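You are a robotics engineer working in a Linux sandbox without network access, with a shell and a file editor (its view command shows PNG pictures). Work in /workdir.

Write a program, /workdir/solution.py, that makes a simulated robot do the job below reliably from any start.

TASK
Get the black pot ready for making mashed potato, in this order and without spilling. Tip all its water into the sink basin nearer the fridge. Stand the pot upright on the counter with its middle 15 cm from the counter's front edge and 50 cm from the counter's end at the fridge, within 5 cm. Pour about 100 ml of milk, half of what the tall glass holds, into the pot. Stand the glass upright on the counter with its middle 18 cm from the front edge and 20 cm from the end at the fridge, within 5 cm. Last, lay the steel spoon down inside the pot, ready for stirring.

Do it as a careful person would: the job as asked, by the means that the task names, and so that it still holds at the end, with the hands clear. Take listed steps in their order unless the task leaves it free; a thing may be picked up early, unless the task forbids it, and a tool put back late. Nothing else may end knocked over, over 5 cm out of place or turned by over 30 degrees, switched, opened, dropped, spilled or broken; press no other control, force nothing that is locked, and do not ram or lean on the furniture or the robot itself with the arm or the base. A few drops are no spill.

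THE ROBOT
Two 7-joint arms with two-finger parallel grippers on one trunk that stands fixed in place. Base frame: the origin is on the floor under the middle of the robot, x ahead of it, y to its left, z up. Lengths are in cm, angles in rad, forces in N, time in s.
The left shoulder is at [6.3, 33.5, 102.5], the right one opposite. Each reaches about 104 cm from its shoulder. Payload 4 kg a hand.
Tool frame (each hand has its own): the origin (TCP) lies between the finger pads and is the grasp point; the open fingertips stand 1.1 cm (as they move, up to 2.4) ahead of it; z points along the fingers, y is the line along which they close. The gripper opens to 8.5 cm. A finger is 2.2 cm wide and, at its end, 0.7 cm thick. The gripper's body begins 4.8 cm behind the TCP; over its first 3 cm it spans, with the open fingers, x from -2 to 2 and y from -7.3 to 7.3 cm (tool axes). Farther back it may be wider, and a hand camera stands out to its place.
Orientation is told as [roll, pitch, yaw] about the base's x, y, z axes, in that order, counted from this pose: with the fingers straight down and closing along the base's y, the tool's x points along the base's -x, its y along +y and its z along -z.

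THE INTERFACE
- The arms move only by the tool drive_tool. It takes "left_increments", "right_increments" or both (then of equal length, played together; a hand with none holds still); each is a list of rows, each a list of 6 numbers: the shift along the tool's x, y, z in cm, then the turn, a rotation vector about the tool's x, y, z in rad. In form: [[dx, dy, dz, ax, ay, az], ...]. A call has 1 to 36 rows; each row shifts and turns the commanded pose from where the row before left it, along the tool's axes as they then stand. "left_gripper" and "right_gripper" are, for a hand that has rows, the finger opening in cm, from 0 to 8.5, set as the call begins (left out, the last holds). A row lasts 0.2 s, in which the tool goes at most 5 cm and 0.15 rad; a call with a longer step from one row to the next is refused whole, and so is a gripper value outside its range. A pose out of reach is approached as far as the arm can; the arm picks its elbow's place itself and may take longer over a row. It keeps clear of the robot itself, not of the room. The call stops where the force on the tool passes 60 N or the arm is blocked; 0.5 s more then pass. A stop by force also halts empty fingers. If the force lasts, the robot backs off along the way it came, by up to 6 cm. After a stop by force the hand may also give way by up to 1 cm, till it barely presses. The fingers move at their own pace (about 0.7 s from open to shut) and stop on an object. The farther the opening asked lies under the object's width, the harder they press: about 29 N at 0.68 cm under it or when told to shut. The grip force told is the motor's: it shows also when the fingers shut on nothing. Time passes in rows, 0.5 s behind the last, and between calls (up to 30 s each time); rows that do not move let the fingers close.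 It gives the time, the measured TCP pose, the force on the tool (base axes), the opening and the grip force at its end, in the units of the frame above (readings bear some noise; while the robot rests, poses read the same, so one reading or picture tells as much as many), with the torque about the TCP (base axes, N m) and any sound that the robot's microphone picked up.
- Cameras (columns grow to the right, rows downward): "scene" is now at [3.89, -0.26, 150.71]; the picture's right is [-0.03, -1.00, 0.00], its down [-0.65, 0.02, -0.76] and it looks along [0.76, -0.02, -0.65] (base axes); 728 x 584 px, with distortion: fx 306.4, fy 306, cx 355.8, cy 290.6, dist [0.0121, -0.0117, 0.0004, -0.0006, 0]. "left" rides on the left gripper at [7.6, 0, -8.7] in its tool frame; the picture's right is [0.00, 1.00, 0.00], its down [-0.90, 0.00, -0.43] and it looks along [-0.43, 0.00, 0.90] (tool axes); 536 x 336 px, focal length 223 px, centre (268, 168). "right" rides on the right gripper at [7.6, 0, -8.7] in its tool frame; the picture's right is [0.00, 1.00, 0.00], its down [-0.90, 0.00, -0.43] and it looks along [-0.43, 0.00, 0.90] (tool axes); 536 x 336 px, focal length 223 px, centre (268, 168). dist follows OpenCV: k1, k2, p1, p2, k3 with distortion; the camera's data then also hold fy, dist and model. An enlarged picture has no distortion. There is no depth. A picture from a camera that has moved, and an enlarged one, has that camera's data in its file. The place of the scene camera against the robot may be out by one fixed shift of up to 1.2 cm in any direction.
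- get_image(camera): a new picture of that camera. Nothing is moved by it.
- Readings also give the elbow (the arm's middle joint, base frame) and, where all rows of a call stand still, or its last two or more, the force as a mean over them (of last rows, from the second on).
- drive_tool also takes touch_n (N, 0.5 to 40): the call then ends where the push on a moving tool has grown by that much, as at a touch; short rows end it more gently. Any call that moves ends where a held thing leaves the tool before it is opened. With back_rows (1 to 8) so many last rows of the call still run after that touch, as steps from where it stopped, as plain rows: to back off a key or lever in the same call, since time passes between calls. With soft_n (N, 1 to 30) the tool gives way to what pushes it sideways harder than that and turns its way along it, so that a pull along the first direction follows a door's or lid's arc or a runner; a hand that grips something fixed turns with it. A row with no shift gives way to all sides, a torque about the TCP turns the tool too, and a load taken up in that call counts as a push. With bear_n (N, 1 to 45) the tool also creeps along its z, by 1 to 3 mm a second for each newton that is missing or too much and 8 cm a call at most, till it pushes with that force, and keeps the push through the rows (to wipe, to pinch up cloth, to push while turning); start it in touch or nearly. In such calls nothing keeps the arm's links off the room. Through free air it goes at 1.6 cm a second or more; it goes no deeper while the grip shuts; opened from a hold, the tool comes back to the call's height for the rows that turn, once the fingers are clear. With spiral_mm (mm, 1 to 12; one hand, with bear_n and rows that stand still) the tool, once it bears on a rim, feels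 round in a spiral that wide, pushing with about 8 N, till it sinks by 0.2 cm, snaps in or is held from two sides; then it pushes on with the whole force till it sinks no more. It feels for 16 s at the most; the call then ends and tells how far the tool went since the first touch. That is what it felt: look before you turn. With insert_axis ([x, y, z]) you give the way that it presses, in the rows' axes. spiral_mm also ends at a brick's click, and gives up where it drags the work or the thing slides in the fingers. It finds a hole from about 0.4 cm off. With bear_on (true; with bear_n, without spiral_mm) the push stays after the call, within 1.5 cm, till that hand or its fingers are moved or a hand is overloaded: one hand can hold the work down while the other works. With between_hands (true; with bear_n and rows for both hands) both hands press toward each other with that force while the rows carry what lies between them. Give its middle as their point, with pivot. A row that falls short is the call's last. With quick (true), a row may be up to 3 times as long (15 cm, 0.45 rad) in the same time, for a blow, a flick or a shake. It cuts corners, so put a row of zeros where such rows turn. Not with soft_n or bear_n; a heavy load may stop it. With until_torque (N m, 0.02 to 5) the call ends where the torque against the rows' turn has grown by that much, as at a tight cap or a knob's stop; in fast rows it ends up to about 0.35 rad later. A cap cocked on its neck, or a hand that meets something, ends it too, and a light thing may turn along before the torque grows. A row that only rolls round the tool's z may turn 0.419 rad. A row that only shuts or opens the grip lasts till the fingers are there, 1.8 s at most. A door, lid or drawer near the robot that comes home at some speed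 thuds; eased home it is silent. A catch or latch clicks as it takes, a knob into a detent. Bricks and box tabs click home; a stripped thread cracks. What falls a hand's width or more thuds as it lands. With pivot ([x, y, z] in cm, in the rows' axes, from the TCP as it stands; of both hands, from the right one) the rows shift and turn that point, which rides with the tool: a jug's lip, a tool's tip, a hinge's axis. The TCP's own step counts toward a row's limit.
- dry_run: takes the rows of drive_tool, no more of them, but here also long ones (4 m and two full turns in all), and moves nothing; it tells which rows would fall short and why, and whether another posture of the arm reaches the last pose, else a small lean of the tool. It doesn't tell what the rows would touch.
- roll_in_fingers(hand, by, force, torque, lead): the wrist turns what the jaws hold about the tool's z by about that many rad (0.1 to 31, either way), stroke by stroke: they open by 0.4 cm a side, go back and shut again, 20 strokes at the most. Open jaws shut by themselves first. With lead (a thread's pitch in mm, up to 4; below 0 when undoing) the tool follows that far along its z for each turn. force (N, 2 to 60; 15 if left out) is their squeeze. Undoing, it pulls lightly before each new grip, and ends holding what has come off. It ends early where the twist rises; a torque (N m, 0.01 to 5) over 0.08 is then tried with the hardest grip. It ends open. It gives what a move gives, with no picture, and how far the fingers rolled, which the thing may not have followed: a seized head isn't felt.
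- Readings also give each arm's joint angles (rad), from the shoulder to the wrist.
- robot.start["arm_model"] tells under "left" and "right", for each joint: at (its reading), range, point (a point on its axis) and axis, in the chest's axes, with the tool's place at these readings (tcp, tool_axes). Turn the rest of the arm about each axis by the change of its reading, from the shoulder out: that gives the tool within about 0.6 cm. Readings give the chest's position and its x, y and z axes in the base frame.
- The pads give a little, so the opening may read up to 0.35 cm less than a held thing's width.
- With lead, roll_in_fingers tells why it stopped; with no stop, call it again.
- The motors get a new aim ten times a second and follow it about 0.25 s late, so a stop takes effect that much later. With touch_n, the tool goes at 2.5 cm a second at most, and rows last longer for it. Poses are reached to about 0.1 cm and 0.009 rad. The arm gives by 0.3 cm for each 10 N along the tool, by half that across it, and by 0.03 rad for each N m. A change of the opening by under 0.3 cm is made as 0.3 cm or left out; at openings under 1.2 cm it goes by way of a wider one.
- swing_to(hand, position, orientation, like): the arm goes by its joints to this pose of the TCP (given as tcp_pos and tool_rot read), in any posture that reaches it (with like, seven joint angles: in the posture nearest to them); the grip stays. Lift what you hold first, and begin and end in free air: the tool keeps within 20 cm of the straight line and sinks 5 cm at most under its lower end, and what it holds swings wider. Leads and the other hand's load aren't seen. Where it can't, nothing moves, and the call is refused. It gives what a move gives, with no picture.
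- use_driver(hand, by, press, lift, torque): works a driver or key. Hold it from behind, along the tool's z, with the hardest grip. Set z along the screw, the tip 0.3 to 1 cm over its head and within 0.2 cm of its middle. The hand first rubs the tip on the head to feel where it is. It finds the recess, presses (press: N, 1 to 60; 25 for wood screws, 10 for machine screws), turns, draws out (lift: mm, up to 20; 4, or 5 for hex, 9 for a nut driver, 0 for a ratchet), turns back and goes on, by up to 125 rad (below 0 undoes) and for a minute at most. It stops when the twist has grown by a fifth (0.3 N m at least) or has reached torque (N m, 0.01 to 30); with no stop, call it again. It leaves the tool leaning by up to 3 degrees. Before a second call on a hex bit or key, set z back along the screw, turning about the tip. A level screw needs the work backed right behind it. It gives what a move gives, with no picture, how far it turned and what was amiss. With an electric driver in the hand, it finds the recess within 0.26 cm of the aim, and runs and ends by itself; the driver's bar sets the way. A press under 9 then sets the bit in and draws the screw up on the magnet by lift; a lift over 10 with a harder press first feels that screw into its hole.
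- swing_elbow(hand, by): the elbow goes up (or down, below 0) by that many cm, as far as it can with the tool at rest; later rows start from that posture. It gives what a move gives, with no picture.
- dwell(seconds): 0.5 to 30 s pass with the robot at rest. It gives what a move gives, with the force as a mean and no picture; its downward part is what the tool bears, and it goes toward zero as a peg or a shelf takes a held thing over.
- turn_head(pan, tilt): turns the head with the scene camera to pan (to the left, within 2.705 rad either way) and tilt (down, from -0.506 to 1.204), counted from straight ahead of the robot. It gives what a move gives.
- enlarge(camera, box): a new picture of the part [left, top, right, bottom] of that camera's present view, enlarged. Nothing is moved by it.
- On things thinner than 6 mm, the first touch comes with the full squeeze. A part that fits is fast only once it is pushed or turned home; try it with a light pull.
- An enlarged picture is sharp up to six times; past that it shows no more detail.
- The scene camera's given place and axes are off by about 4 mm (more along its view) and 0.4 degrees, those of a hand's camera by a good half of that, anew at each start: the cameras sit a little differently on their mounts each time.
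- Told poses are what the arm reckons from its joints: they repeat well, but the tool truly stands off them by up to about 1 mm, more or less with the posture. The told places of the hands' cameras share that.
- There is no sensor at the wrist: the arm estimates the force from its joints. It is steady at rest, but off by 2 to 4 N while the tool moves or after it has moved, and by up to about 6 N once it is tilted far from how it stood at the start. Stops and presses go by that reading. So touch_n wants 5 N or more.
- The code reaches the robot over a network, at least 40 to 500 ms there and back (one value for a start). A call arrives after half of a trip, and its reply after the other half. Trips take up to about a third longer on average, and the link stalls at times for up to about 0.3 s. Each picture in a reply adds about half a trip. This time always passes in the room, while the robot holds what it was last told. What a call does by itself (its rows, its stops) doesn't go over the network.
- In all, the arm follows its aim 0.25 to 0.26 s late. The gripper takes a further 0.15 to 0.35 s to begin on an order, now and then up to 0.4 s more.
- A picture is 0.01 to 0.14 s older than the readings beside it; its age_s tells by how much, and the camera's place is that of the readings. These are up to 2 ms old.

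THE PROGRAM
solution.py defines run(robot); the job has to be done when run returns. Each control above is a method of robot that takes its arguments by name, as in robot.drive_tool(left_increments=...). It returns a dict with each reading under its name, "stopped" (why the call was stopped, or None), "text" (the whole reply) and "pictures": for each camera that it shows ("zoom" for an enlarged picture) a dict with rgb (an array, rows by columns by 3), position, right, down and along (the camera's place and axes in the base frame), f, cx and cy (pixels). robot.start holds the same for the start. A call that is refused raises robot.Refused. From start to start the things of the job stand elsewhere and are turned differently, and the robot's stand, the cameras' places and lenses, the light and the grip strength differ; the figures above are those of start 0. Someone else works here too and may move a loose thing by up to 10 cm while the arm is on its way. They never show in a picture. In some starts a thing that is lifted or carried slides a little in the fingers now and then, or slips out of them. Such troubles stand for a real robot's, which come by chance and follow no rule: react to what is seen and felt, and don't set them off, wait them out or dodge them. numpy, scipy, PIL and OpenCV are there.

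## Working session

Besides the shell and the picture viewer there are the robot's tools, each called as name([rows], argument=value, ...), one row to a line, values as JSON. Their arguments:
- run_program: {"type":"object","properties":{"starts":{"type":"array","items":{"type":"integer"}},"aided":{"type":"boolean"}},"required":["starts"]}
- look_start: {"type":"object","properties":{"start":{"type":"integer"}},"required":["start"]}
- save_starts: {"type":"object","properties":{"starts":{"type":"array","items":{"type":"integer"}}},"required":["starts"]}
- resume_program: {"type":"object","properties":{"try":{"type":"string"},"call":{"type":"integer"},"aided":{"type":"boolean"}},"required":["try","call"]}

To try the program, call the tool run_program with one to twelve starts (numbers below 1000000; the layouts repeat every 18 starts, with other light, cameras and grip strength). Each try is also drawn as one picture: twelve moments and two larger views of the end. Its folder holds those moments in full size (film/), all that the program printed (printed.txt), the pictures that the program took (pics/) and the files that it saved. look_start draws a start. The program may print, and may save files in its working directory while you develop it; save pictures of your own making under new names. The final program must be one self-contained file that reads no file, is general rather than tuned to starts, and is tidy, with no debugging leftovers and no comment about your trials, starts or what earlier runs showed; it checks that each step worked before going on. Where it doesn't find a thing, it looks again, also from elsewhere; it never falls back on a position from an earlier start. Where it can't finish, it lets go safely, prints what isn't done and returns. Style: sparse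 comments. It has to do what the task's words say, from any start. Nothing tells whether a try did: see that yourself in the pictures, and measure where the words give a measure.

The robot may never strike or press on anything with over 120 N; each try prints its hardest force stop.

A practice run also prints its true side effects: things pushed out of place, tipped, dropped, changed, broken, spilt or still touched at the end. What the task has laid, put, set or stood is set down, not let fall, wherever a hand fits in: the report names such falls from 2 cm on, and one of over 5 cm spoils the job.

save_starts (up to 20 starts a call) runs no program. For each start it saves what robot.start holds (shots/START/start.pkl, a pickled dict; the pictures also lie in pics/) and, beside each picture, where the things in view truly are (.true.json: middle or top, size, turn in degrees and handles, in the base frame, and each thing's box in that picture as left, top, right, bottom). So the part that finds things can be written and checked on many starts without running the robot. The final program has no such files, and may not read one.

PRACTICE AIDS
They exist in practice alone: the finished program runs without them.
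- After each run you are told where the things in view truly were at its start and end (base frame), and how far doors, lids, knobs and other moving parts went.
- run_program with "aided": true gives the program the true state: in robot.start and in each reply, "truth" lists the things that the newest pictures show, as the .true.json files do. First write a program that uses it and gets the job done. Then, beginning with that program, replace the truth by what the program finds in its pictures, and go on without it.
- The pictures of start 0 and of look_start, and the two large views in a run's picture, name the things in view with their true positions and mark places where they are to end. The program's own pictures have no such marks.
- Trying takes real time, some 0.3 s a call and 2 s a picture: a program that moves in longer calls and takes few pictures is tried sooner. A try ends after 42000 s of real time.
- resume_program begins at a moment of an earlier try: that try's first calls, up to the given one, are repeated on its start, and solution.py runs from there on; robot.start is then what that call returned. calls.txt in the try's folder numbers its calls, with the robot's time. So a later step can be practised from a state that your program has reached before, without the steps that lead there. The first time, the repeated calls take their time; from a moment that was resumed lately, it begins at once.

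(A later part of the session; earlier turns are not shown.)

View /workdir/runs/012_start1010/film.png

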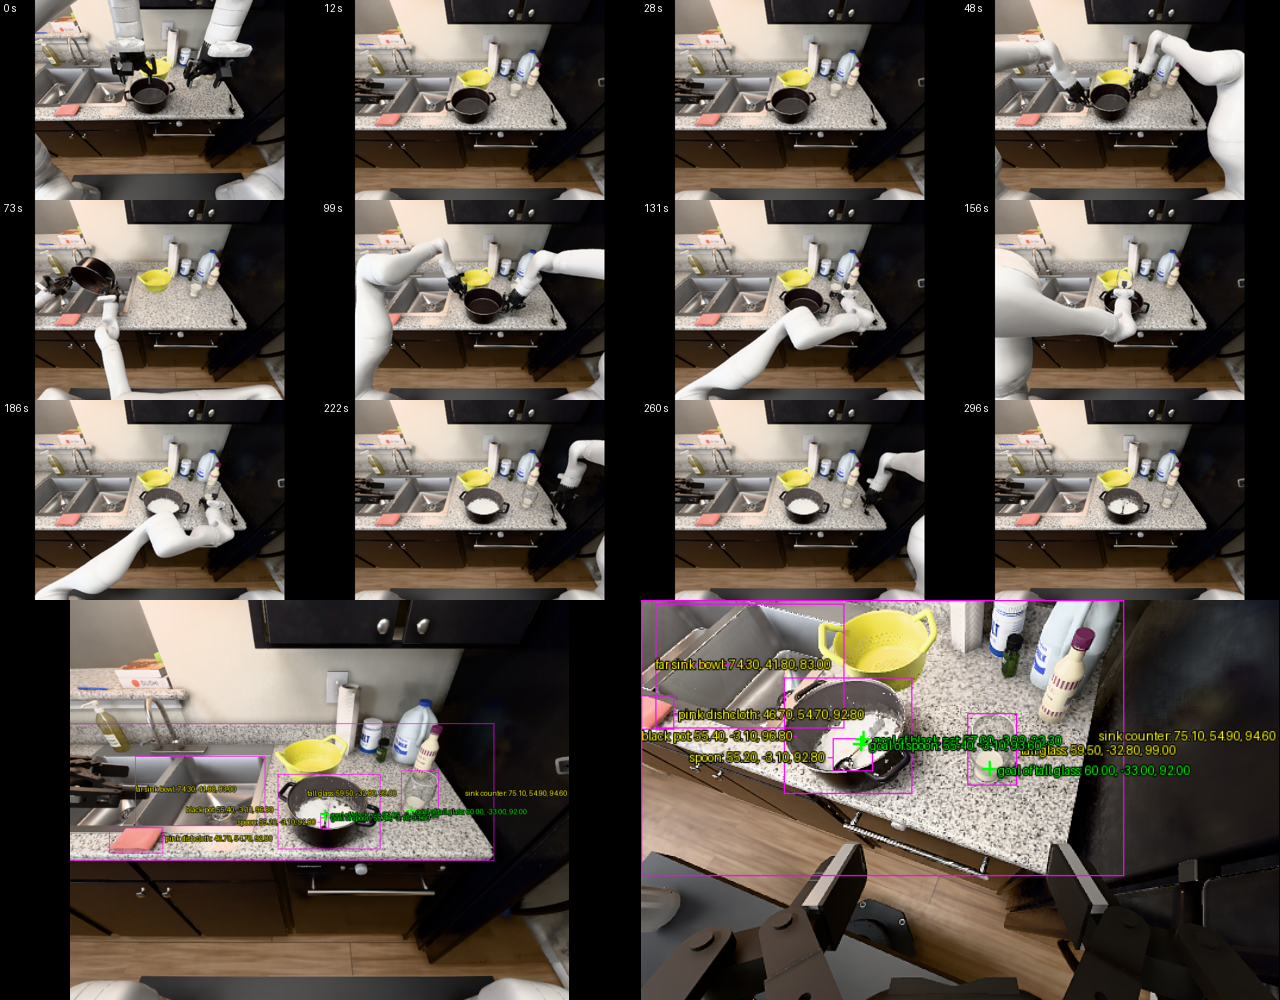

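```bash
cd /workdir && sed -n '278,312p;350,376p;478,502p' runs/012_start1022/printed.txt | cut -c1-190 | grep -v "NOTE\|enlarge"; echo ======; sed -n '245,272p;308,333p;372,398p' runs/012_start1024/printed.txt | cut -c1-190| grep -v "NOTE\|enlarge"
```

```text
      r [67.04, -31.76, 102.41] F [-1.6, -0.2, 0.5] w 2.65 0.1 q [0.25, 0.72, -0.11, 1.04, 0.65, 1.43, -2.16]
160 drive_tool t 222.6 rt 11825 3 
      r [67.02, -31.77, 98.45] F [-1.0, -0.4, 1.4] w 2.65 0.1 q [0.23, 0.74, -0.13, 1.13, 0.68, 1.35, -2.23]
162 get_image right
SEEN spoon  3 a 0.66 [ 67.24 -34.08  92.4 ] yaw 85.2 tilt 0.0 moved 0.17 
164 drive_tool t 224.6 rt 12158 4 
      r [66.87, -31.81, 95.42] F [-1.7, 0.3, 0.6] w 2.65 0.0 q [0.24, 0.77, -0.12, 1.18, 0.69, 1.28, -2.28]
165 drive_tool t 227.4 rt 12588 12 STOP stopped in row 11 (right hand): the force on the tool changed by as much as was asked; the commanded pose now lies on the row's line, as far along as 
      r [66.89, -31.84, 94.46] F [-2.0, -1.1, 0.5] w 2.65 0.3 q [0.24, 0.78, -0.11, 1.2, 0.69, 1.26, -2.29]
166 drive_tool t 228.2 rt 12723 1 
      r [66.89, -31.82, 94.68] F [-1.8, 0.4, -0.3] w 2.65 0.0 q [0.24, 0.77, -0.11, 1.2, 0.69, 1.26, -2.29]
167 drive_tool t 230.4 rt 13061 5 
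      r [66.9, -31.82, 94.69] F [-1.6, 0.3, -0.2] w 0.63 36.8 q [0.24, 0.77, -0.11, 1.2, 0.69, 1.26, -2.29]
168 drive_tool t 234.6 rt 13715 18 
      r [61.74, -31.92, 111.73] F [-1.6, 0.3, -1.2] w 0.63 36.6 q [0.25, 0.55, -0.14, 1.04, 0.65, 1.58, -2.09]
ROOM for the hand over the pot 3.2
169 drive_tool t 238.9 rt 14377 18 
      r [50.02, 0.27, 113.23] F [-0.6, -0.3, -0.5] w 0.63 36.6 q [0.79, 0.65, -0.27, 0.79, 0.63, 1.83, -2.21]
171 get_image right
SEEN pot  3 a 0.52 [50.81 -0.71 96.8 ] yaw 18.0 tilt 0.0 moved 0.12 
173 drive_tool t 246.6 rt 15548 32 
      r [50.02, 0.28, 97.47] F [-1.7, 1.2, 0.7] w 0.63 36.5 q [0.75, 0.7, -0.28, 1.22, 0.64, 1.42, -2.46]
174 drive_tool t 250.2 rt 16168 15 
      r [50.02, 0.36, 95.32] F [-0.5, 0.9, 1.1] w 0.61 36.1 q [0.76, 0.72, -0.27, 1.25, 0.64, 1.38, -2.48]
Trouble while trying to lay the spoon in the pot: the spoon did not come to rest on the pot's floor
175 drive_tool t 258.0 rt 17556 36 
      r [61.4, -30.87, 111.73] F [-1.0, 0.2, 0.0] w 0.61 36.0 q [0.28, 0.55, -0.13, 1.05, 0.64, 1.58, -2.09]
176 drive_tool t 262.1 rt 18298 17 
      r [66.85, -31.87, 96.72] F [-0.3, -0.3, -0.5] w 0.61 36.5 q [0.24, 0.75, -0.1, 1.16, 0.67, 1.3, -2.24]
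177 drive_tool t 262.8 rt 18471 1 
200 drive_tool t 295.0 rt 21098 4 
      r [66.24, -31.98, 95.31] F [-1.6, 0.4, 0.1] w 2.6 0.1 q [0.23, 0.74, -0.1, 1.22, 0.64, 1.25, -2.01]
201 drive_tool t 297.8 rt 21261 12 STOP stopped in row 11 (right hand): the force on the tool changed by as much as was asked; the commanded pose now lies on the row's line, as far along as 
      r [66.32, -31.99, 94.28] F [-1.9, 0.6, 1.4] w 2.6 0.6 q [0.23, 0.75, -0.1, 1.23, 0.65, 1.23, -2.02]
202 drive_tool t 298.6 rt 21299 1 
      r [66.29, -31.98, 94.53] F [-1.8, 1.1, -1.2] w 2.6 0.1 q [0.23, 0.75, -0.1, 1.23, 0.64, 1.23, -2.02]
203 drive_tool t 300.6 rt 21360 5 
      r [66.29, -31.99, 94.55] F [-1.8, 0.9, -0.4] w 0.63 36.5 q [0.23, 0.75, -0.1, 1.23, 0.65, 1.23, -2.02]
204 drive_tool t 304.8 rt 21485 18 
      r [61.22, -31.99, 111.59] F [-0.5, -0.2, -0.3] w 0.63 36.9 q [0.26, 0.53, -0.09, 1.06, 0.58, 1.56, -1.83]
ROOM for the hand over the pot 3.6
205 drive_tool t 309.0 rt 21611 18 
      r [50.0, 0.09, 113.11] F [-0.8, 0.0, 0.4] w 0.63 36.7 q [0.76, 0.61, -0.29, 0.85, 0.6, 1.77, -1.93]
207 get_image right
SEEN pot  3 a 0.54 [50.86 -0.72 96.8 ] yaw 18.0 tilt 0.0 moved 0.10 
209 drive_tool t 316.8 rt 21845 32 
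      r [50.04, -0.04, 97.25] F [-0.5, -0.6, -0.7] w 0.63 36.9 q [0.72, 0.66, -0.28, 1.27, 0.62, 1.35, -2.16]
210 drive_tool t 320.4 rt 21959 15 
      r [50.14, -0.02, 95.11] F [-0.9, 0.5, 1.0] w 0.63 36.6 q [0.73, 0.68, -0.27, 1.31, 0.63, 1.31, -2.19]
Trouble while trying to lay the spoon in the pot: the spoon did not come to rest on the pot's floor
211 drive_tool t 328.4 rt 22339 36 
      r [60.91, -30.87, 111.66] F [-1.2, 0.5, -0.6] w 0.63 36.7 q [0.28, 0.52, -0.1, 1.07, 0.59, 1.56, -1.83]
212 drive_tool t 332.4 rt 22551 17 
      r [66.31, -31.98, 96.59] F [-1.9, -1.1, -0.5] w 0.63 36.3 q [0.24, 0.73, -0.08, 1.2, 0.62, 1.26, -1.98]
      r [66.27, -35.79, 94.43] F [0.2, 0.0, -0.5] w 2.6 0.1 q [-0.13, 0.62, -0.04, 1.34, -0.11, 0.96, -1.04]
275 drive_tool t 410.2 rt 26200 5 
      r [66.28, -35.77, 94.45] F [0.2, -0.5, -0.4] w 0.27 32.0 q [-0.12, 0.62, -0.04, 1.34, -0.1, 0.96, -1.05]
276 drive_tool t 414.5 rt 26346 18 
      r [61.24, -35.83, 111.57] F [0.1, 0.7, -0.1] w 0.27 32.1 q [-0.13, 0.42, -0.02, 1.13, -0.11, 1.37, -1.08]
ROOM for the hand over the pot 4.8
277 drive_tool t 418.7 rt 26517 18 
      r [50.68, -1.48, 111.85] F [0.6, -0.5, -0.1] w 0.27 32.3 q [0.6, 0.45, -0.08, 1.06, 0.09, 1.47, -1.92]
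279 get_image right
SEEN pot  3 a 0.58 [50.85 -0.8  96.8 ] yaw 18.0 tilt 0.0 moved 0.22 
281 drive_tool t 426.5 rt 26802 32 
      r [50.8, -1.51, 95.96] F [-0.4, -0.9, -0.3] w 0.27 31.7 q [0.58, 0.52, -0.09, 1.46, 0.12, 1.0, -1.97]
282 drive_tool t 429.4 rt 26905 15 STOP stopped in row 11 (right hand): the force on the tool changed by as much as was asked; the commanded pose now lies on the row's line, as far along as 
      r [50.82, -1.48, 94.89] F [0.7, -0.4, 2.0] w 0.27 31.6 q [0.59, 0.53, -0.08, 1.48, 0.12, 0.96, -1.97]
283 drive_tool t 430.2 rt 26935 1 
      r [50.8, -1.46, 95.07] F [-0.1, 0.4, 0.3] w 0.27 32.4 q [0.59, 0.53, -0.08, 1.48, 0.12, 0.97, -1.97]
284 drive_tool t 432.2 rt 27011 5 
      r [50.8, -1.5, 95.06] F [-0.9, 0.0, 0.1] w 2.6 0.0 q [0.59, 0.53, -0.09, 1.47, 0.12, 0.98, -1.97]
285 drive_tool t 434.6 rt 27103 9 
      r [50.71, -1.51, 111.03] F [-0.2, 0.5, 0.1] w 2.6 0.0 q [0.6, 0.45, -0.08, 1.08, 0.09, 1.45, -1.92]
286 drive_tool t 441.3 rt 27358 30 
      r [30.04, -37.26, 132.78] F [0.5, -0.2, -2.4] w 8.48 0.0 q [0.0, -0.58, 0.4, 1.61, -0.35, 1.42, 0.7]
======
148 get_image right
SEEN spoon  3 a 0.82 [ 53.06 -50.43  92.4 ] yaw 6.6 tilt 0.0 moved 0.09 
150 drive_tool t 236.6 rt 16120 4 
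      r [54.32, -49.43, 95.44] F [0.3, -1.6, 1.9] w 2.56 0.1 q [-0.03, 0.61, 0.12, 1.39, 0.34, 1.25, 0.09]
151 drive_tool t 239.6 rt 16646 13 STOP stopped in row 11 (right hand): the force on the tool changed by as much as was asked; the commanded pose now lies on the row's line, as far along as 
      r [54.27, -49.42, 94.44] F [0.2, -1.4, 1.8] w 2.56 0.1 q [-0.03, 0.62, 0.12, 1.41, 0.34, 1.23, 0.08]
152 drive_tool t 240.5 rt 16810 1 
      r [54.29, -49.4, 94.65] F [0.1, -0.4, 0.0] w 2.56 0.0 q [-0.03, 0.62, 0.12, 1.4, 0.34, 1.23, 0.08]
153 drive_tool t 242.9 rt 17219 5 
      r [54.29, -49.41, 94.66] F [0.8, -0.5, 0.5] w 0.68 38.5 q [-0.03, 0.62, 0.12, 1.4, 0.34, 1.23, 0.08]
154 drive_tool t 247.3 rt 18005 18 
      r [49.32, -49.51, 111.7] F [0.3, -2.9, -1.0] w 0.68 38.2 q [-0.03, 0.4, 0.13, 1.21, 0.34, 1.62, 0.24]
ROOM for the hand over the pot 3.2
155 drive_tool t 253.3 rt 19239 26 
      r [50.42, -1.66, 113.3] F [0.5, -1.2, 0.2] w 0.68 38.5 q [0.64, 0.61, -0.23, 0.76, 0.34, 1.81, 0.31]
157 get_image right
SEEN pot  3 a 0.58 [50.05 -2.34 96.8 ] yaw -11.9 tilt 0.0 moved 0.36 
159 drive_tool t 261.9 rt 19993 32 
      r [50.46, -1.69, 97.62] F [0.4, -1.2, 2.1] w 0.68 38.3 q [0.6, 0.63, -0.23, 1.23, 0.35, 1.34, 0.18]
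160 drive_tool t 265.6 rt 20206 15 
      r [50.42, -1.68, 95.48] F [2.2, -1.1, 1.5] w 0.68 38.0 q [0.61, 0.65, -0.22, 1.27, 0.35, 1.28, 0.17]
Trouble while trying to lay the spoon in the pot: the spoon did not come to rest on the pot's floor
161 drive_tool t 274.4 rt 20684 36 
      r [49.8, -33.63, 112.41] F [1.8, -1.2, 1.6] w 0.68 37.9 q [0.21, 0.34, -0.0, 1.24, 0.33, 1.65, 0.21]
SEEN spoon  3 a 0.56 [ 53.19 -50.52  92.4 ] yaw 9.9 tilt 0.0 moved 0.39 
183 drive_tool t 309.5 rt 22113 4 
      r [54.41, -49.52, 95.55] F [1.9, -1.7, 0.5] w 2.64 0.1 q [-0.06, 0.6, 0.06, 1.41, 0.38, 1.24, 0.11]
184 drive_tool t 312.5 rt 22270 12 STOP stopped in row 11 (right hand): the force on the tool changed by as much as was asked; the commanded pose now lies on the row's line, as far along as 
      r [54.35, -49.54, 94.44] F [0.3, -1.4, 0.7] w 2.64 0.1 q [-0.08, 0.61, 0.04, 1.43, 0.4, 1.22, 0.08]
185 drive_tool t 313.4 rt 22327 1 
      r [54.38, -49.51, 94.67] F [0.9, -2.7, 0.7] w 2.64 0.0 q [-0.08, 0.61, 0.04, 1.42, 0.4, 1.22, 0.09]
186 drive_tool t 315.6 rt 22435 5 
      r [54.38, -49.52, 94.68] F [0.2, -3.1, 1.1] w 0.68 38.4 q [-0.08, 0.6, 0.04, 1.42, 0.4, 1.22, 0.09]
187 drive_tool t 319.9 rt 22670 18 
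      r [49.37, -49.7, 111.7] F [-0.3, 0.9, 0.2] w 0.68 38.3 q [-0.09, 0.38, 0.04, 1.23, 0.38, 1.6, 0.26]
ROOM for the hand over the pot 3.1
188 drive_tool t 325.6 rt 22971 24 
      r [50.41, -1.71, 113.31] F [0.7, -1.5, 0.7] w 0.68 38.0 q [0.61, 0.62, -0.3, 0.76, 0.38, 1.82, 0.29]
190 get_image right
SEEN pot  3 a 0.58 [50.11 -2.35 96.8 ] yaw -11.9 tilt 0.0 moved 0.29 
192 drive_tool t 334.1 rt 23382 32 
      r [50.39, -1.73, 97.6] F [-0.3, -0.2, 1.4] w 0.68 38.1 q [0.57, 0.64, -0.29, 1.23, 0.38, 1.35, 0.16]
193 drive_tool t 337.9 rt 23559 15 
      r [50.32, -1.76, 95.51] F [1.9, -1.9, 3.5] w 0.68 38.3 q [0.56, 0.66, -0.32, 1.27, 0.41, 1.3, 0.13]
Trouble while trying to lay the spoon in the pot: the spoon did not come to rest on the pot's floor
194 drive_tool t 346.7 rt 23971 36 
      r [49.66, -37.09, 112.31] F [-0.1, -1.1, 1.5] w 0.68 38.3 q [0.1, 0.34, -0.07, 1.26, 0.36, 1.63, 0.23]
217 drive_tool t 386.0 rt 25802 12 STOP stopped in row 11 (right hand): the force on the tool changed by as much as was asked; the commanded pose now lies on the row's line, as far along as 
      r [53.09, -49.89, 94.43] F [-0.8, -1.6, 2.2] w 2.6 0.0 q [-0.21, 0.37, -0.03, 1.84, 0.44, 0.67, 0.1]
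218 drive_tool t 386.9 rt 25846 1 
      r [53.2, -49.98, 94.64] F [-1.1, -1.2, 0.4] w 2.6 0.0 q [-0.21, 0.37, -0.03, 1.84, 0.44, 0.68, 0.11]
219 drive_tool t 389.3 rt 25954 5 
      r [53.18, -49.98, 94.65] F [-0.9, -1.5, 1.0] w 0.72 38.0 q [-0.21, 0.37, -0.03, 1.84, 0.44, 0.68, 0.1]
220 drive_tool t 393.6 rt 26157 18 
      r [48.09, -49.98, 111.71] F [2.3, -1.7, 1.7] w 0.72 38.5 q [-0.27, 0.1, -0.06, 1.6, 0.29, 1.14, 0.36]
ROOM for the hand over the pot 4.1
221 drive_tool t 399.4 rt 26381 25 
      r [50.42, -1.92, 112.24] F [0.3, -2.8, -0.5] w 0.72 38.3 q [0.68, 0.58, -0.35, 0.92, 0.59, 1.73, -0.56]
223 get_image right
SEEN pot  3 a 0.52 [50.46 -2.37 96.8 ] yaw -12.0 tilt 0.0 moved 0.48 
225 drive_tool t 408.0 rt 26720 32 
      r [50.29, -1.81, 96.5] F [0.7, -0.9, 2.4] w 0.72 38.3 q [0.64, 0.65, -0.35, 1.32, 0.63, 1.33, -0.78]
226 drive_tool t 411.9 rt 26862 15 STOP stopped in row 15 (right hand): the force on the tool changed by as much as was asked; the commanded pose now lies on the row's line, as far along as 
      r [50.33, -1.81, 95.06] F [1.7, -0.1, 1.8] w 0.72 38.3 q [0.64, 0.66, -0.34, 1.35, 0.64, 1.29, -0.8]
227 drive_tool t 412.9 rt 26897 1 
      r [50.32, -1.79, 95.25] F [2.3, -1.3, 1.5] w 0.72 37.9 q [0.64, 0.66, -0.35, 1.34, 0.64, 1.3, -0.8]
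228 drive_tool t 415.2 rt 26983 5 
      r [50.33, -1.79, 95.27] F [2.3, -1.2, 1.9] w 2.6 0.1 q [0.64, 0.66, -0.35, 1.34, 0.64, 1.3, -0.8]
229 drive_tool t 417.8 rt 27077 9 
      r [50.39, -1.82, 111.26] F [-1.3, -2.0, 1.1] w 2.6 0.1 q [0.68, 0.58, -0.34, 0.95, 0.58, 1.7, -0.57]
```

```bash
cd /workdir && sed -n '108,160p' runs/012_start1011/printed.txt | cut -c1-170 | grep -v "NOTE\|enlarge"; grep -n "swing_to" runs/012_start1011/calls.txt | cut -c1-300
```

```text
      l [50.7, 16.59, 100.54] F [2.8, -1.7, -4.7] w 1.49 26.4 q [0.02, 0.5, -0.21, 1.4, -0.23, 1.33, 0.18]
      r [41.13, -12.3, 100.57] F [-2.3, 1.3, -2.3] w 1.43 25.8 q [0.3, 0.16, -0.03, 1.88, -0.33, 0.96, -0.48]
66 drive_tool t 82.2 rt 1239 5 
      l [50.7, 16.58, 100.55] F [2.4, -0.5, -0.5] w 3.0 0.0 q [0.01, 0.5, -0.21, 1.4, -0.24, 1.33, 0.18]
      r [41.08, -12.33, 100.54] F [-0.8, -0.5, 1.0] w 3.0 0.1 q [0.3, 0.16, -0.03, 1.88, -0.34, 0.95, -0.47]
67 drive_tool t 84.0 rt 1243 6 
      l [49.16, 17.67, 107.38] F [3.4, -0.4, -1.3] w 3.0 0.0 q [-0.01, 0.42, -0.21, 1.31, -0.25, 1.5, 0.16]
      r [38.77, -13.48, 107.45] F [-0.8, -0.2, 1.4] w 3.0 0.1 q [0.29, 0.04, -0.02, 1.78, -0.3, 1.16, -0.53]
68 drive_tool t 88.8 rt 1251 19 
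      l [33.86, 31.72, 125.71] F [2.1, -0.1, -1.1] w 8.53 0.2 q [-0.45, -0.39, 0.34, 1.88, -0.84, 1.53, 1.47]
      r [29.92, -37.18, 132.78] F [-2.7, 2.9, -1.0] w 8.53 0.0 q [0.33, -0.67, 0.41, 1.61, -0.1, 1.36, 0.43]
69 swing_to t 91.2 rt 1255 0 
      r [30.07, -37.08, 132.78] F [-3.2, 1.8, -1.5] w 8.53 0.0 q [-0.29, -0.52, 0.36, 1.61, -0.52, 1.51, 0.89]
SEEN pot  3 a 0.70 [45.87  2.13 96.8 ] yaw -18.2 tilt 0.0 moved 0.10 
SEEN pot  3 a 0.69 [45.88  2.13 96.8 ] yaw -18.2 tilt 0.0 moved 0.02 
SEEN spoon  3 a 0.76 [ 54.06 -42.18  92.4 ] yaw -161.7 tilt 0.0 moved 0.06 
SEEN glass  3 a 0.85 [ 54.66 -19.78  99.  ] yaw 0.0 tilt 0.0 moved 0.21 level 8.02 201 ml
ROOM for a hand at the glass 1.5
Trouble while trying to pour the milk into the pot: it found no way there; nothing moved
SEEN pot  3 a 0.68 [45.89  2.12 96.8 ] yaw -18.2 tilt 0.0 moved 0.01 
SEEN spoon  3 a 0.76 [ 54.05 -42.2   92.4 ] yaw -161.7 tilt 0.0 moved 0.02 
SEEN glass  3 a 0.84 [ 54.63 -19.76  99.  ] yaw 24.0 tilt 0.0 moved 0.03 level 8.05 203 ml
ROOM for a hand at the glass 1.5
91 swing_to t 105.0 rt 1299 0 
      l [45.72, 13.43, 126.15] F [3.9, 1.4, -0.9] w 8.53 0.2 q [1.04, -0.18, -0.06, 2.15, -1.56, -1.05, 1.21]
92 drive_tool t 110.6 rt 1309 22 
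      l [47.97, -22.66, 109.51] F [4.5, 0.7, -0.5] w 8.53 0.1 q [1.34, 1.14, -0.06, 0.51, -1.82, -1.76, 1.44]
SEEN glass  3 a 0.82 [ 54.68 -19.71  99.  ] yaw 24.0 tilt 0.0 moved 0.06 level 8.07 203 ml
69:69 91.2 s swing_to
91:91 105.0 s swing_to
131:131 182.0 s swing_to
```

```bash
cd /workdir && for r in runs/012_*; do echo $r; grep "SEEN glass held" $r/printed.txt | cut -c12-120; done; for r in runs/012_*; do echo $r $(grep -o "rt [0-9]* [0-9]* STOP stopped in row [0-9]* (.* hand): the force" $r/printed.txt | awk '{print $8"/"$3 substr($9,2,1)}'); done; sed -n '140,195p' runs/012_start1010/printed.txt | grep -v "enlarge\|NOTE" | cut -c1-150
```

```text
runs/012_start1008
held 3 a 0.76 [ 59.36 -26.35 112.05] yaw 8.0 tilt 0.4 moved 0.18 level 7.99 199 ml
held 3 a 0.77 [ 50.87  -2.18 112.59] yaw -5.0 tilt 0.7 moved 0.69 level 5.50 103 ml
held 3 a 0.69 [ 55.13 -33.11 102.07] yaw -19.6 tilt 0.1 moved 0.16 level 5.46 102 ml
runs/012_start1009
held 3 a 0.89 [ 43.24 -24.83 112.15] yaw -36.0 tilt 0.5 moved 0.27 level 8.09 205 ml
held 3 a 0.82 [ 51.01  -3.21 112.06] yaw -5.0 tilt 0.4 moved 0.27 level 5.66 108 ml
held 3 a 0.77 [ 55.12 -33.18 101.97] yaw -16.1 tilt 0.3 moved 0.11 level 5.60 106 ml
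runs/012_start1010
held 3 a 0.71 [ 71.88 -27.45 112.03] yaw -0.0 tilt 2.7 moved 0.74 level 8.01 201 ml
held 3 a 0.77 [ 56.28  -3.6  112.49] yaw -5.0 tilt 1.5 moved 0.71 level 4.68 82 ml
held 3 a 0.80 [ 60.33 -33.07 102.12] yaw -12.0 tilt 4.6 moved 0.92 level 4.74 83 ml
runs/012_start1011
held 3 a 0.76 [ 54.76 -19.83 111.71] yaw 24.0 tilt 0.5 moved 0.37 level 8.07 203 ml
held 3 a 0.86 [ 46.87   1.73 111.99] yaw -5.0 tilt 0.4 moved 0.23 level 5.69 109 ml
held 3 a 0.81 [ 50.3  -27.84 101.97] yaw -20.0 tilt 0.1 moved 0.13 level 5.77 112 ml
runs/012_start1012
held 3 a 0.70 [ 67.41 -31.69 112.31] yaw -8.0 tilt 0.2 moved 0.34 level 7.99 200 ml
held 3 a 0.82 [ 45.7   -3.37 112.16] yaw -5.0 tilt 0.3 moved 0.36 level 5.56 105 ml
held 3 a 0.82 [ 50.14 -33.37 101.97] yaw -20.2 tilt 0.5 moved 0.21 level 5.50 104 ml
runs/012_start1014
held 3 a 0.81 [ 66.85 -29.93 102.  ] yaw 28.0 tilt 0.9 moved 0.39 level 8.06 203 ml
held 3 a 0.75 [ 67.4  -29.71 112.1 ] yaw -4.0 tilt 0.7 moved 0.21 level 8.00 200 ml
held 3 a 0.82 [ 55.41  -2.76 112.5 ] yaw -5.0 tilt 0.6 moved 0.67 level 5.65 108 ml
held 3 a 0.70 [ 58.36 -32.92 102.29] yaw -28.0 tilt 1.2 moved 0.47 level 5.75 111 ml
runs/012_start1015
held 3 a 0.87 [ 41.59 -30.92 112.  ] yaw -44.0 tilt 0.7 moved 0.20 level 8.11 205 ml
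held 3 a 0.85 [ 45.61  -3.81 112.09] yaw -5.0 tilt 1.1 moved 0.47 level 5.88 115 ml
held 3 a 0.86 [ 45.67  -3.9  112.01] yaw -5.0 tilt 0.3 moved 0.07 level 5.56 105 ml
held 3 a 0.83 [ 50.34 -33.36 101.99] yaw -23.8 tilt 1.1 moved 0.60 level 5.39 100 ml
runs/012_start1016
held 3 a 0.86 [ 41.99 -23.57 111.96] yaw -32.0 tilt 0.6 moved 0.24 level 8.10 205 ml
held 3 a 0.84 [ 46.51  -1.17 111.96] yaw -5.0 tilt 0.6 moved 0.24 level 5.70 110 ml
held 3 a 0.78 [ 50.59 -33.31 102.13] yaw -27.9 tilt 0.7 moved 0.27 level 5.76 111 ml
runs/012_start1021
held 3 a 0.78 [ 59.07 -26.06 111.99] yaw 8.0 tilt 0.6 moved 0.18 level 8.02 201 ml
held 3 a 0.78 [ 46.78  -2.17 112.02] yaw -5.0 tilt 0.5 moved 0.16 level 5.67 109 ml
held 3 a 0.82 [ 50.64 -33.31 101.89] yaw -24.0 tilt 0.5 moved 0.25 level 5.61 107 ml
runs/012_start1022
held 3 a 0.73 [ 50.91 -26.2  112.24] yaw -20.0 tilt 1.1 moved 0.54 level 7.71 186 ml
held 3 a 0.82 [ 51.99  -0.75 112.04] yaw -5.0 tilt 0.6 moved 0.13 level 4.95 88 ml
held 3 a 0.77 [ 53.72 -33.28 101.72] yaw -20.1 tilt 1.0 moved 0.48 level 5.13 93 ml
runs/012_start1023
held 3 a 0.83 [ 47.02 -19.4  112.19] yaw -20.0 tilt 0.6 moved 0.31 level 8.11 206 ml
held 3 a 0.85 [ 46.08   4.34 112.09] yaw -5.0 tilt 1.0 moved 0.44 level 5.73 110 ml
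held 3 a 0.73 [ 50.41 -28.1  102.01] yaw -27.8 tilt 0.3 moved 0.25 level 5.78 112 ml
runs/012_start1024
held 3 a 0.67 [ 64.74 -29.02 112.16] yaw -0.0 tilt 0.9 moved 0.43 level 8.00 200 ml
held 3 a 0.83 [ 51.1   -2.58 112.  ] yaw -5.0 tilt 0.4 moved 0.10 level 5.71 110 ml
held 3 a 0.83 [ 51.2   -2.63 112.04] yaw -5.0 tilt 0.3 moved 0.12 level 5.46 102 ml
held 3 a 0.75 [ 55.22 -32.86 101.91] yaw -15.7 tilt 0.1 moved 0.12 level 5.48 103 ml
runs/012_start1008 6/17r 10/17l 11/17l 12/12r 12/15r
runs/012_start1009 6/16l 12/17l 10/12r 13/15r
runs/012_start1010 12/16l 9/16l 9/12r 14/15r
runs/012_start1011 12/17l 14/17l 12/12r 12/15r
runs/012_start1012 7/17l 10/17l 10/13r 13/15r
runs/012_start1014 8/17l 13/16r 13/16l 12/13r 13/15r
runs/012_start1015 11/16l 12/17l 11/12r 12/15r
runs/012_start1016 9/16l 13/17l 9/13r 12/15r
runs/012_start1021 13/17l 13/17l 11/12r 13/15r
runs/012_start1022 13/16l 8/17l 14/17l 11/12r 13/17r 11/12r 14/17r 13/13r 11/15r
runs/012_start1023 6/16l 11/16l 10/13r 13/15r
runs/012_start1024 10/17l 12/16l 11/13r 14/17r 11/12r 15/17r 11/12r 15/15r
SEEN glass  3 a 0.84 [ 71.09 -27.36  99.  ] yaw 0.0 tilt 0.0 moved 0.14 level 8.01 201 ml
ROOM for a hand at the glass 2.4
83 swing_to t 122.6 rt 1388 0 
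      l [45.73, 13.41, 126.12] F [-1.6, 0.5, 1.5] w 8.52 0.0 q [1.04, -0.18, -0.06, 2.16, -1.55, -1.06, 1.2]
84 drive_tool t 127.2 rt 1397 18 
      l [63.81, -27.42, 109.57] F [-1.2, 1.5, 1.3] w 8.52 0.1 q [1.12, 1.02, -0.06, 0.75, -1.73, -1.13, 1.47]
SEEN glass  3 a 0.77 [ 71.17 -27.32  99.  ] yaw 0.0 tilt 0.0 moved 0.08 level 8.09 205 ml
88 drive_tool t 131.2 rt 1408 6 
      l [63.91, -27.36, 100.6] F [-0.9, 0.5, 1.4] w 8.52 0.0 q [1.13, 1.11, 0.0, 0.86, -1.68, -1.07, 1.26]
89 drive_tool t 132.8 rt 1411 4 
      l [63.91, -27.37, 95.66] F [-0.9, 0.6, 2.2] w 8.52 0.1 q [1.14, 1.17, 0.02, 0.88, -1.65, -1.05, 1.17]
90 get_image left
SEEN glass  3 a 0.85 [ 71.18 -27.39  99.  ] yaw 0.0 tilt 0.0 moved 0.07 level 7.95 197 ml
93 drive_tool t 135.7 rt 1420 1 
      l [63.92, -27.34, 95.66] F [-0.9, 0.6, 2.3] w 8.52 0.1 q [1.14, 1.17, 0.02, 0.88, -1.65, -1.05, 1.17]
94 drive_tool t 139.3 rt 1426 14 
      l [71.03, -27.32, 95.63] F [-1.2, 0.6, 1.3] w 8.52 0.0 q [1.04, 1.28, -0.02, 0.63, -1.68, -1.0, 1.34]
95 get_image left
SEEN glass  3 a 0.86 [ 71.31 -27.46  99.  ] yaw 0.0 tilt 0.0 moved 0.15 level 7.92 196 ml
98 drive_tool t 143.5 rt 1437 5 
      l [71.02, -27.35, 95.65] F [-1.4, 1.2, 1.7] w 6.44 19.4 q [1.04, 1.28, -0.01, 0.64, -1.67, -0.99, 1.33]
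99 drive_tool t 147.8 rt 1445 14 
      l [71.02, -27.39, 108.64] F [-1.5, 0.3, -3.7] w 6.12 19.5 q [1.02, 1.16, -0.12, 0.48, -1.75, -1.07, 1.65]
100 get_image left
SEEN glass held 3 a 0.71 [ 71.88 -27.45 112.03] yaw -0.0 tilt 2.7 moved 0.74 level 8.01 201 ml
103 drive_tool t 155.5 rt 1463 24 
      l [55.49, -3.32, 108.59] F [-0.9, 1.5, -3.1] w 6.12 19.6 q [1.07, 0.47, 0.04, 1.99, -1.23, -1.0, 0.65]
SEEN pot  2 a 0.70 [55.15 -3.4  96.8 ] yaw -24.1 tilt 0.0 moved 0.08 
106 drive_tool t 161.6 rt 1632 18 
      l [55.81, 1.1, 104.23] F [-0.5, 0.5, -2.7] w 5.88 19.1 q [1.13, 0.52, 0.15, 2.03, -1.32, -0.97, 1.73]
107 drive_tool t 166.8 rt 2455 22 
      l [55.88, 1.5, 104.0] F [-0.9, 1.4, -1.9] w 5.88 18.9 q [1.17, 0.57, 0.18, 2.0, -1.36, -1.04, 1.95]
109 drive_tool t 175.9 rt 4232 22 
      l [55.4, -3.34, 108.61] F [-1.2, 1.3, -2.0] w 5.88 19.3 q [1.08, 0.47, 0.04, 1.99, -1.23, -1.0, 0.66]
110 get_image left
SEEN glass held 3 a 0.77 [ 56.28  -3.6  112.49] yaw -5.0 tilt 1.5 moved 0.71 level 4.68 82 ml
ROOM for the glass at its place 3.7
113 drive_tool t 183.4 rt 5642 23 
      l [59.08, -32.71, 108.04] F [-1.1, 0.5, -1.6] w 5.76 16.7 q [1.17, 0.97, -0.05, 0.98, -1.54, -0.97, 1.25]
114 drive_tool t 186.4 rt 6088 11 
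      l [59.18, -32.77, 98.07] F [-1.7, -0.2, -1.4] w 5.76 17.2 q [1.2, 1.1, 0.02, 1.04, -1.45, -0.95, 1.01]
115 get_image left
```

```bash
cd /workdir && sed -n '376,476p' runs/012_start1022/printed.txt | grep -v "NOTE" | grep "SEEN\|scene\|Troub\|ROOM" | cut -c1-150; cat dev/logpics.py
```

```text
220 enlarge scene [248, 224, 472, 403]
SEEN pot  3 a 0.49 [50.86 -0.6  96.8 ] yaw 18.0 tilt 0.0 moved 0.12 
223 enlarge scene [430, 238, 545, 331]
UNSEEN spoon  3 a 0.31 [ 66.76 -34.01  92.4 ] yaw 101.1 tilt 0.0 moved 0.65 
226 enlarge scene [331, 189, 642, 439]
229 enlarge scene [428, 239, 544, 332]
SEEN spoon  3 a 0.50 [ 66.62 -33.96  92.4 ] yaw 111.4 tilt 0.0 moved 0.68 
ROOM for the hand at the spoon 2.5
233 enlarge scene [430, 239, 546, 332]
UNSEEN spoon  3 a 0.41 [ 66.63 -33.94  92.4 ] yaw 111.9 tilt 0.0 moved 0.09 
Trouble while trying to lay the spoon in the pot: the spoon is not where it was seen before
237 enlarge scene [247, 224, 471, 403]
SEEN pot  3 a 0.48 [50.85 -0.6  96.8 ] yaw 18.0 tilt 0.0 moved 0.01 
240 enlarge scene [430, 239, 546, 332]
SEEN spoon  3 a 0.50 [ 66.65 -34.02  92.4 ] yaw 111.5 tilt 0.0 moved 0.07 
ROOM for the hand at the spoon 2.6
244 enlarge scene [430, 239, 546, 331]
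UNSEEN spoon  3 a 0.43 [ 66.58 -34.06  92.4 ] yaw 113.3 tilt 0.0 moved 0.34 
Trouble while trying to lay the spoon in the pot: the spoon is not where it was seen before
248 enlarge scene [247, 224, 471, 403]
SEEN pot  3 a 0.48 [50.86 -0.59 96.8 ] yaw 17.9 tilt 0.0 moved 0.02 
251 enlarge scene [430, 239, 546, 331]
SEEN spoon  3 a 0.50 [ 66.67 -34.04  92.4 ] yaw 111.4 tilt 0.0 moved 0.03 
ROOM for the hand at the spoon 2.6
255 enlarge scene [430, 239, 546, 331]
UNSEEN spoon  3 a 0.43 [ 66.42 -33.95  92.4 ] yaw 113.6 tilt 0.0 moved 0.57 
Trouble while trying to lay the spoon in the pot: the spoon is not where it was seen before
259 enlarge scene [247, 224, 471, 403]
SEEN pot  3 a 0.48 [50.86 -0.59 96.8 ] yaw 17.9 tilt 0.0 moved 0.01 
262 enlarge scene [430, 239, 546, 331]
SEEN spoon  3 a 0.49 [ 66.67 -34.04  92.4 ] yaw 111.7 tilt 0.0 moved 0.05 
ROOM for the hand at the spoon 2.6
266 enlarge scene [430, 239, 546, 331]
SEEN spoon  3 a 0.44 [ 66.5  -34.08  92.4 ] yaw 113.9 tilt 0.0 moved 0.47 
271 enlarge scene [430, 239, 546, 332]
SEEN spoon  3 a 0.51 [ 66.32 -33.99  92.4 ] yaw 111.6 tilt 0.0 moved 0.52 
import sys,pickle
from PIL import Image,ImageDraw
run,out,cols,scale=sys.argv[1],sys.argv[2],int(sys.argv[3]),float(sys.argv[4])
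L=pickle.load(open(run+'/log.pkl','rb'))
ims=[]
for n in map(int,sys.argv[5:]):
    for k,c in L[n][2]['pictures'].items():
        i=Image.fromarray(c['rgb']); i=i.resize((int(i.width*scale),int(i.height*scale)),Image.LANCZOS); ImageDraw.Draw(i).text((3,3),f"{n} {L[n][1].get('camera',k)}",fill=(0,255,0)); ims.append(i)
w=max(i.width for i in ims)
rows=[ims[k:k+cols] for k in range(0,len(ims),cols)]
W=Image.new('RGB',(w*cols,sum(max(i.height for i in r) for r in rows))); y=0
for r in rows:
    for k,i in enumerate(r): W.paste(i,(w*k,y))
    y+=max(i.height for i in r)
W.save(out)
```

```bash
cd /workdir && python dev/logpics.py runs/012_start1022 /tmp/m.png 3 0.7 161 162 163 227 228 229 231 232 233 287 288 289
```

```text
(no output)
```

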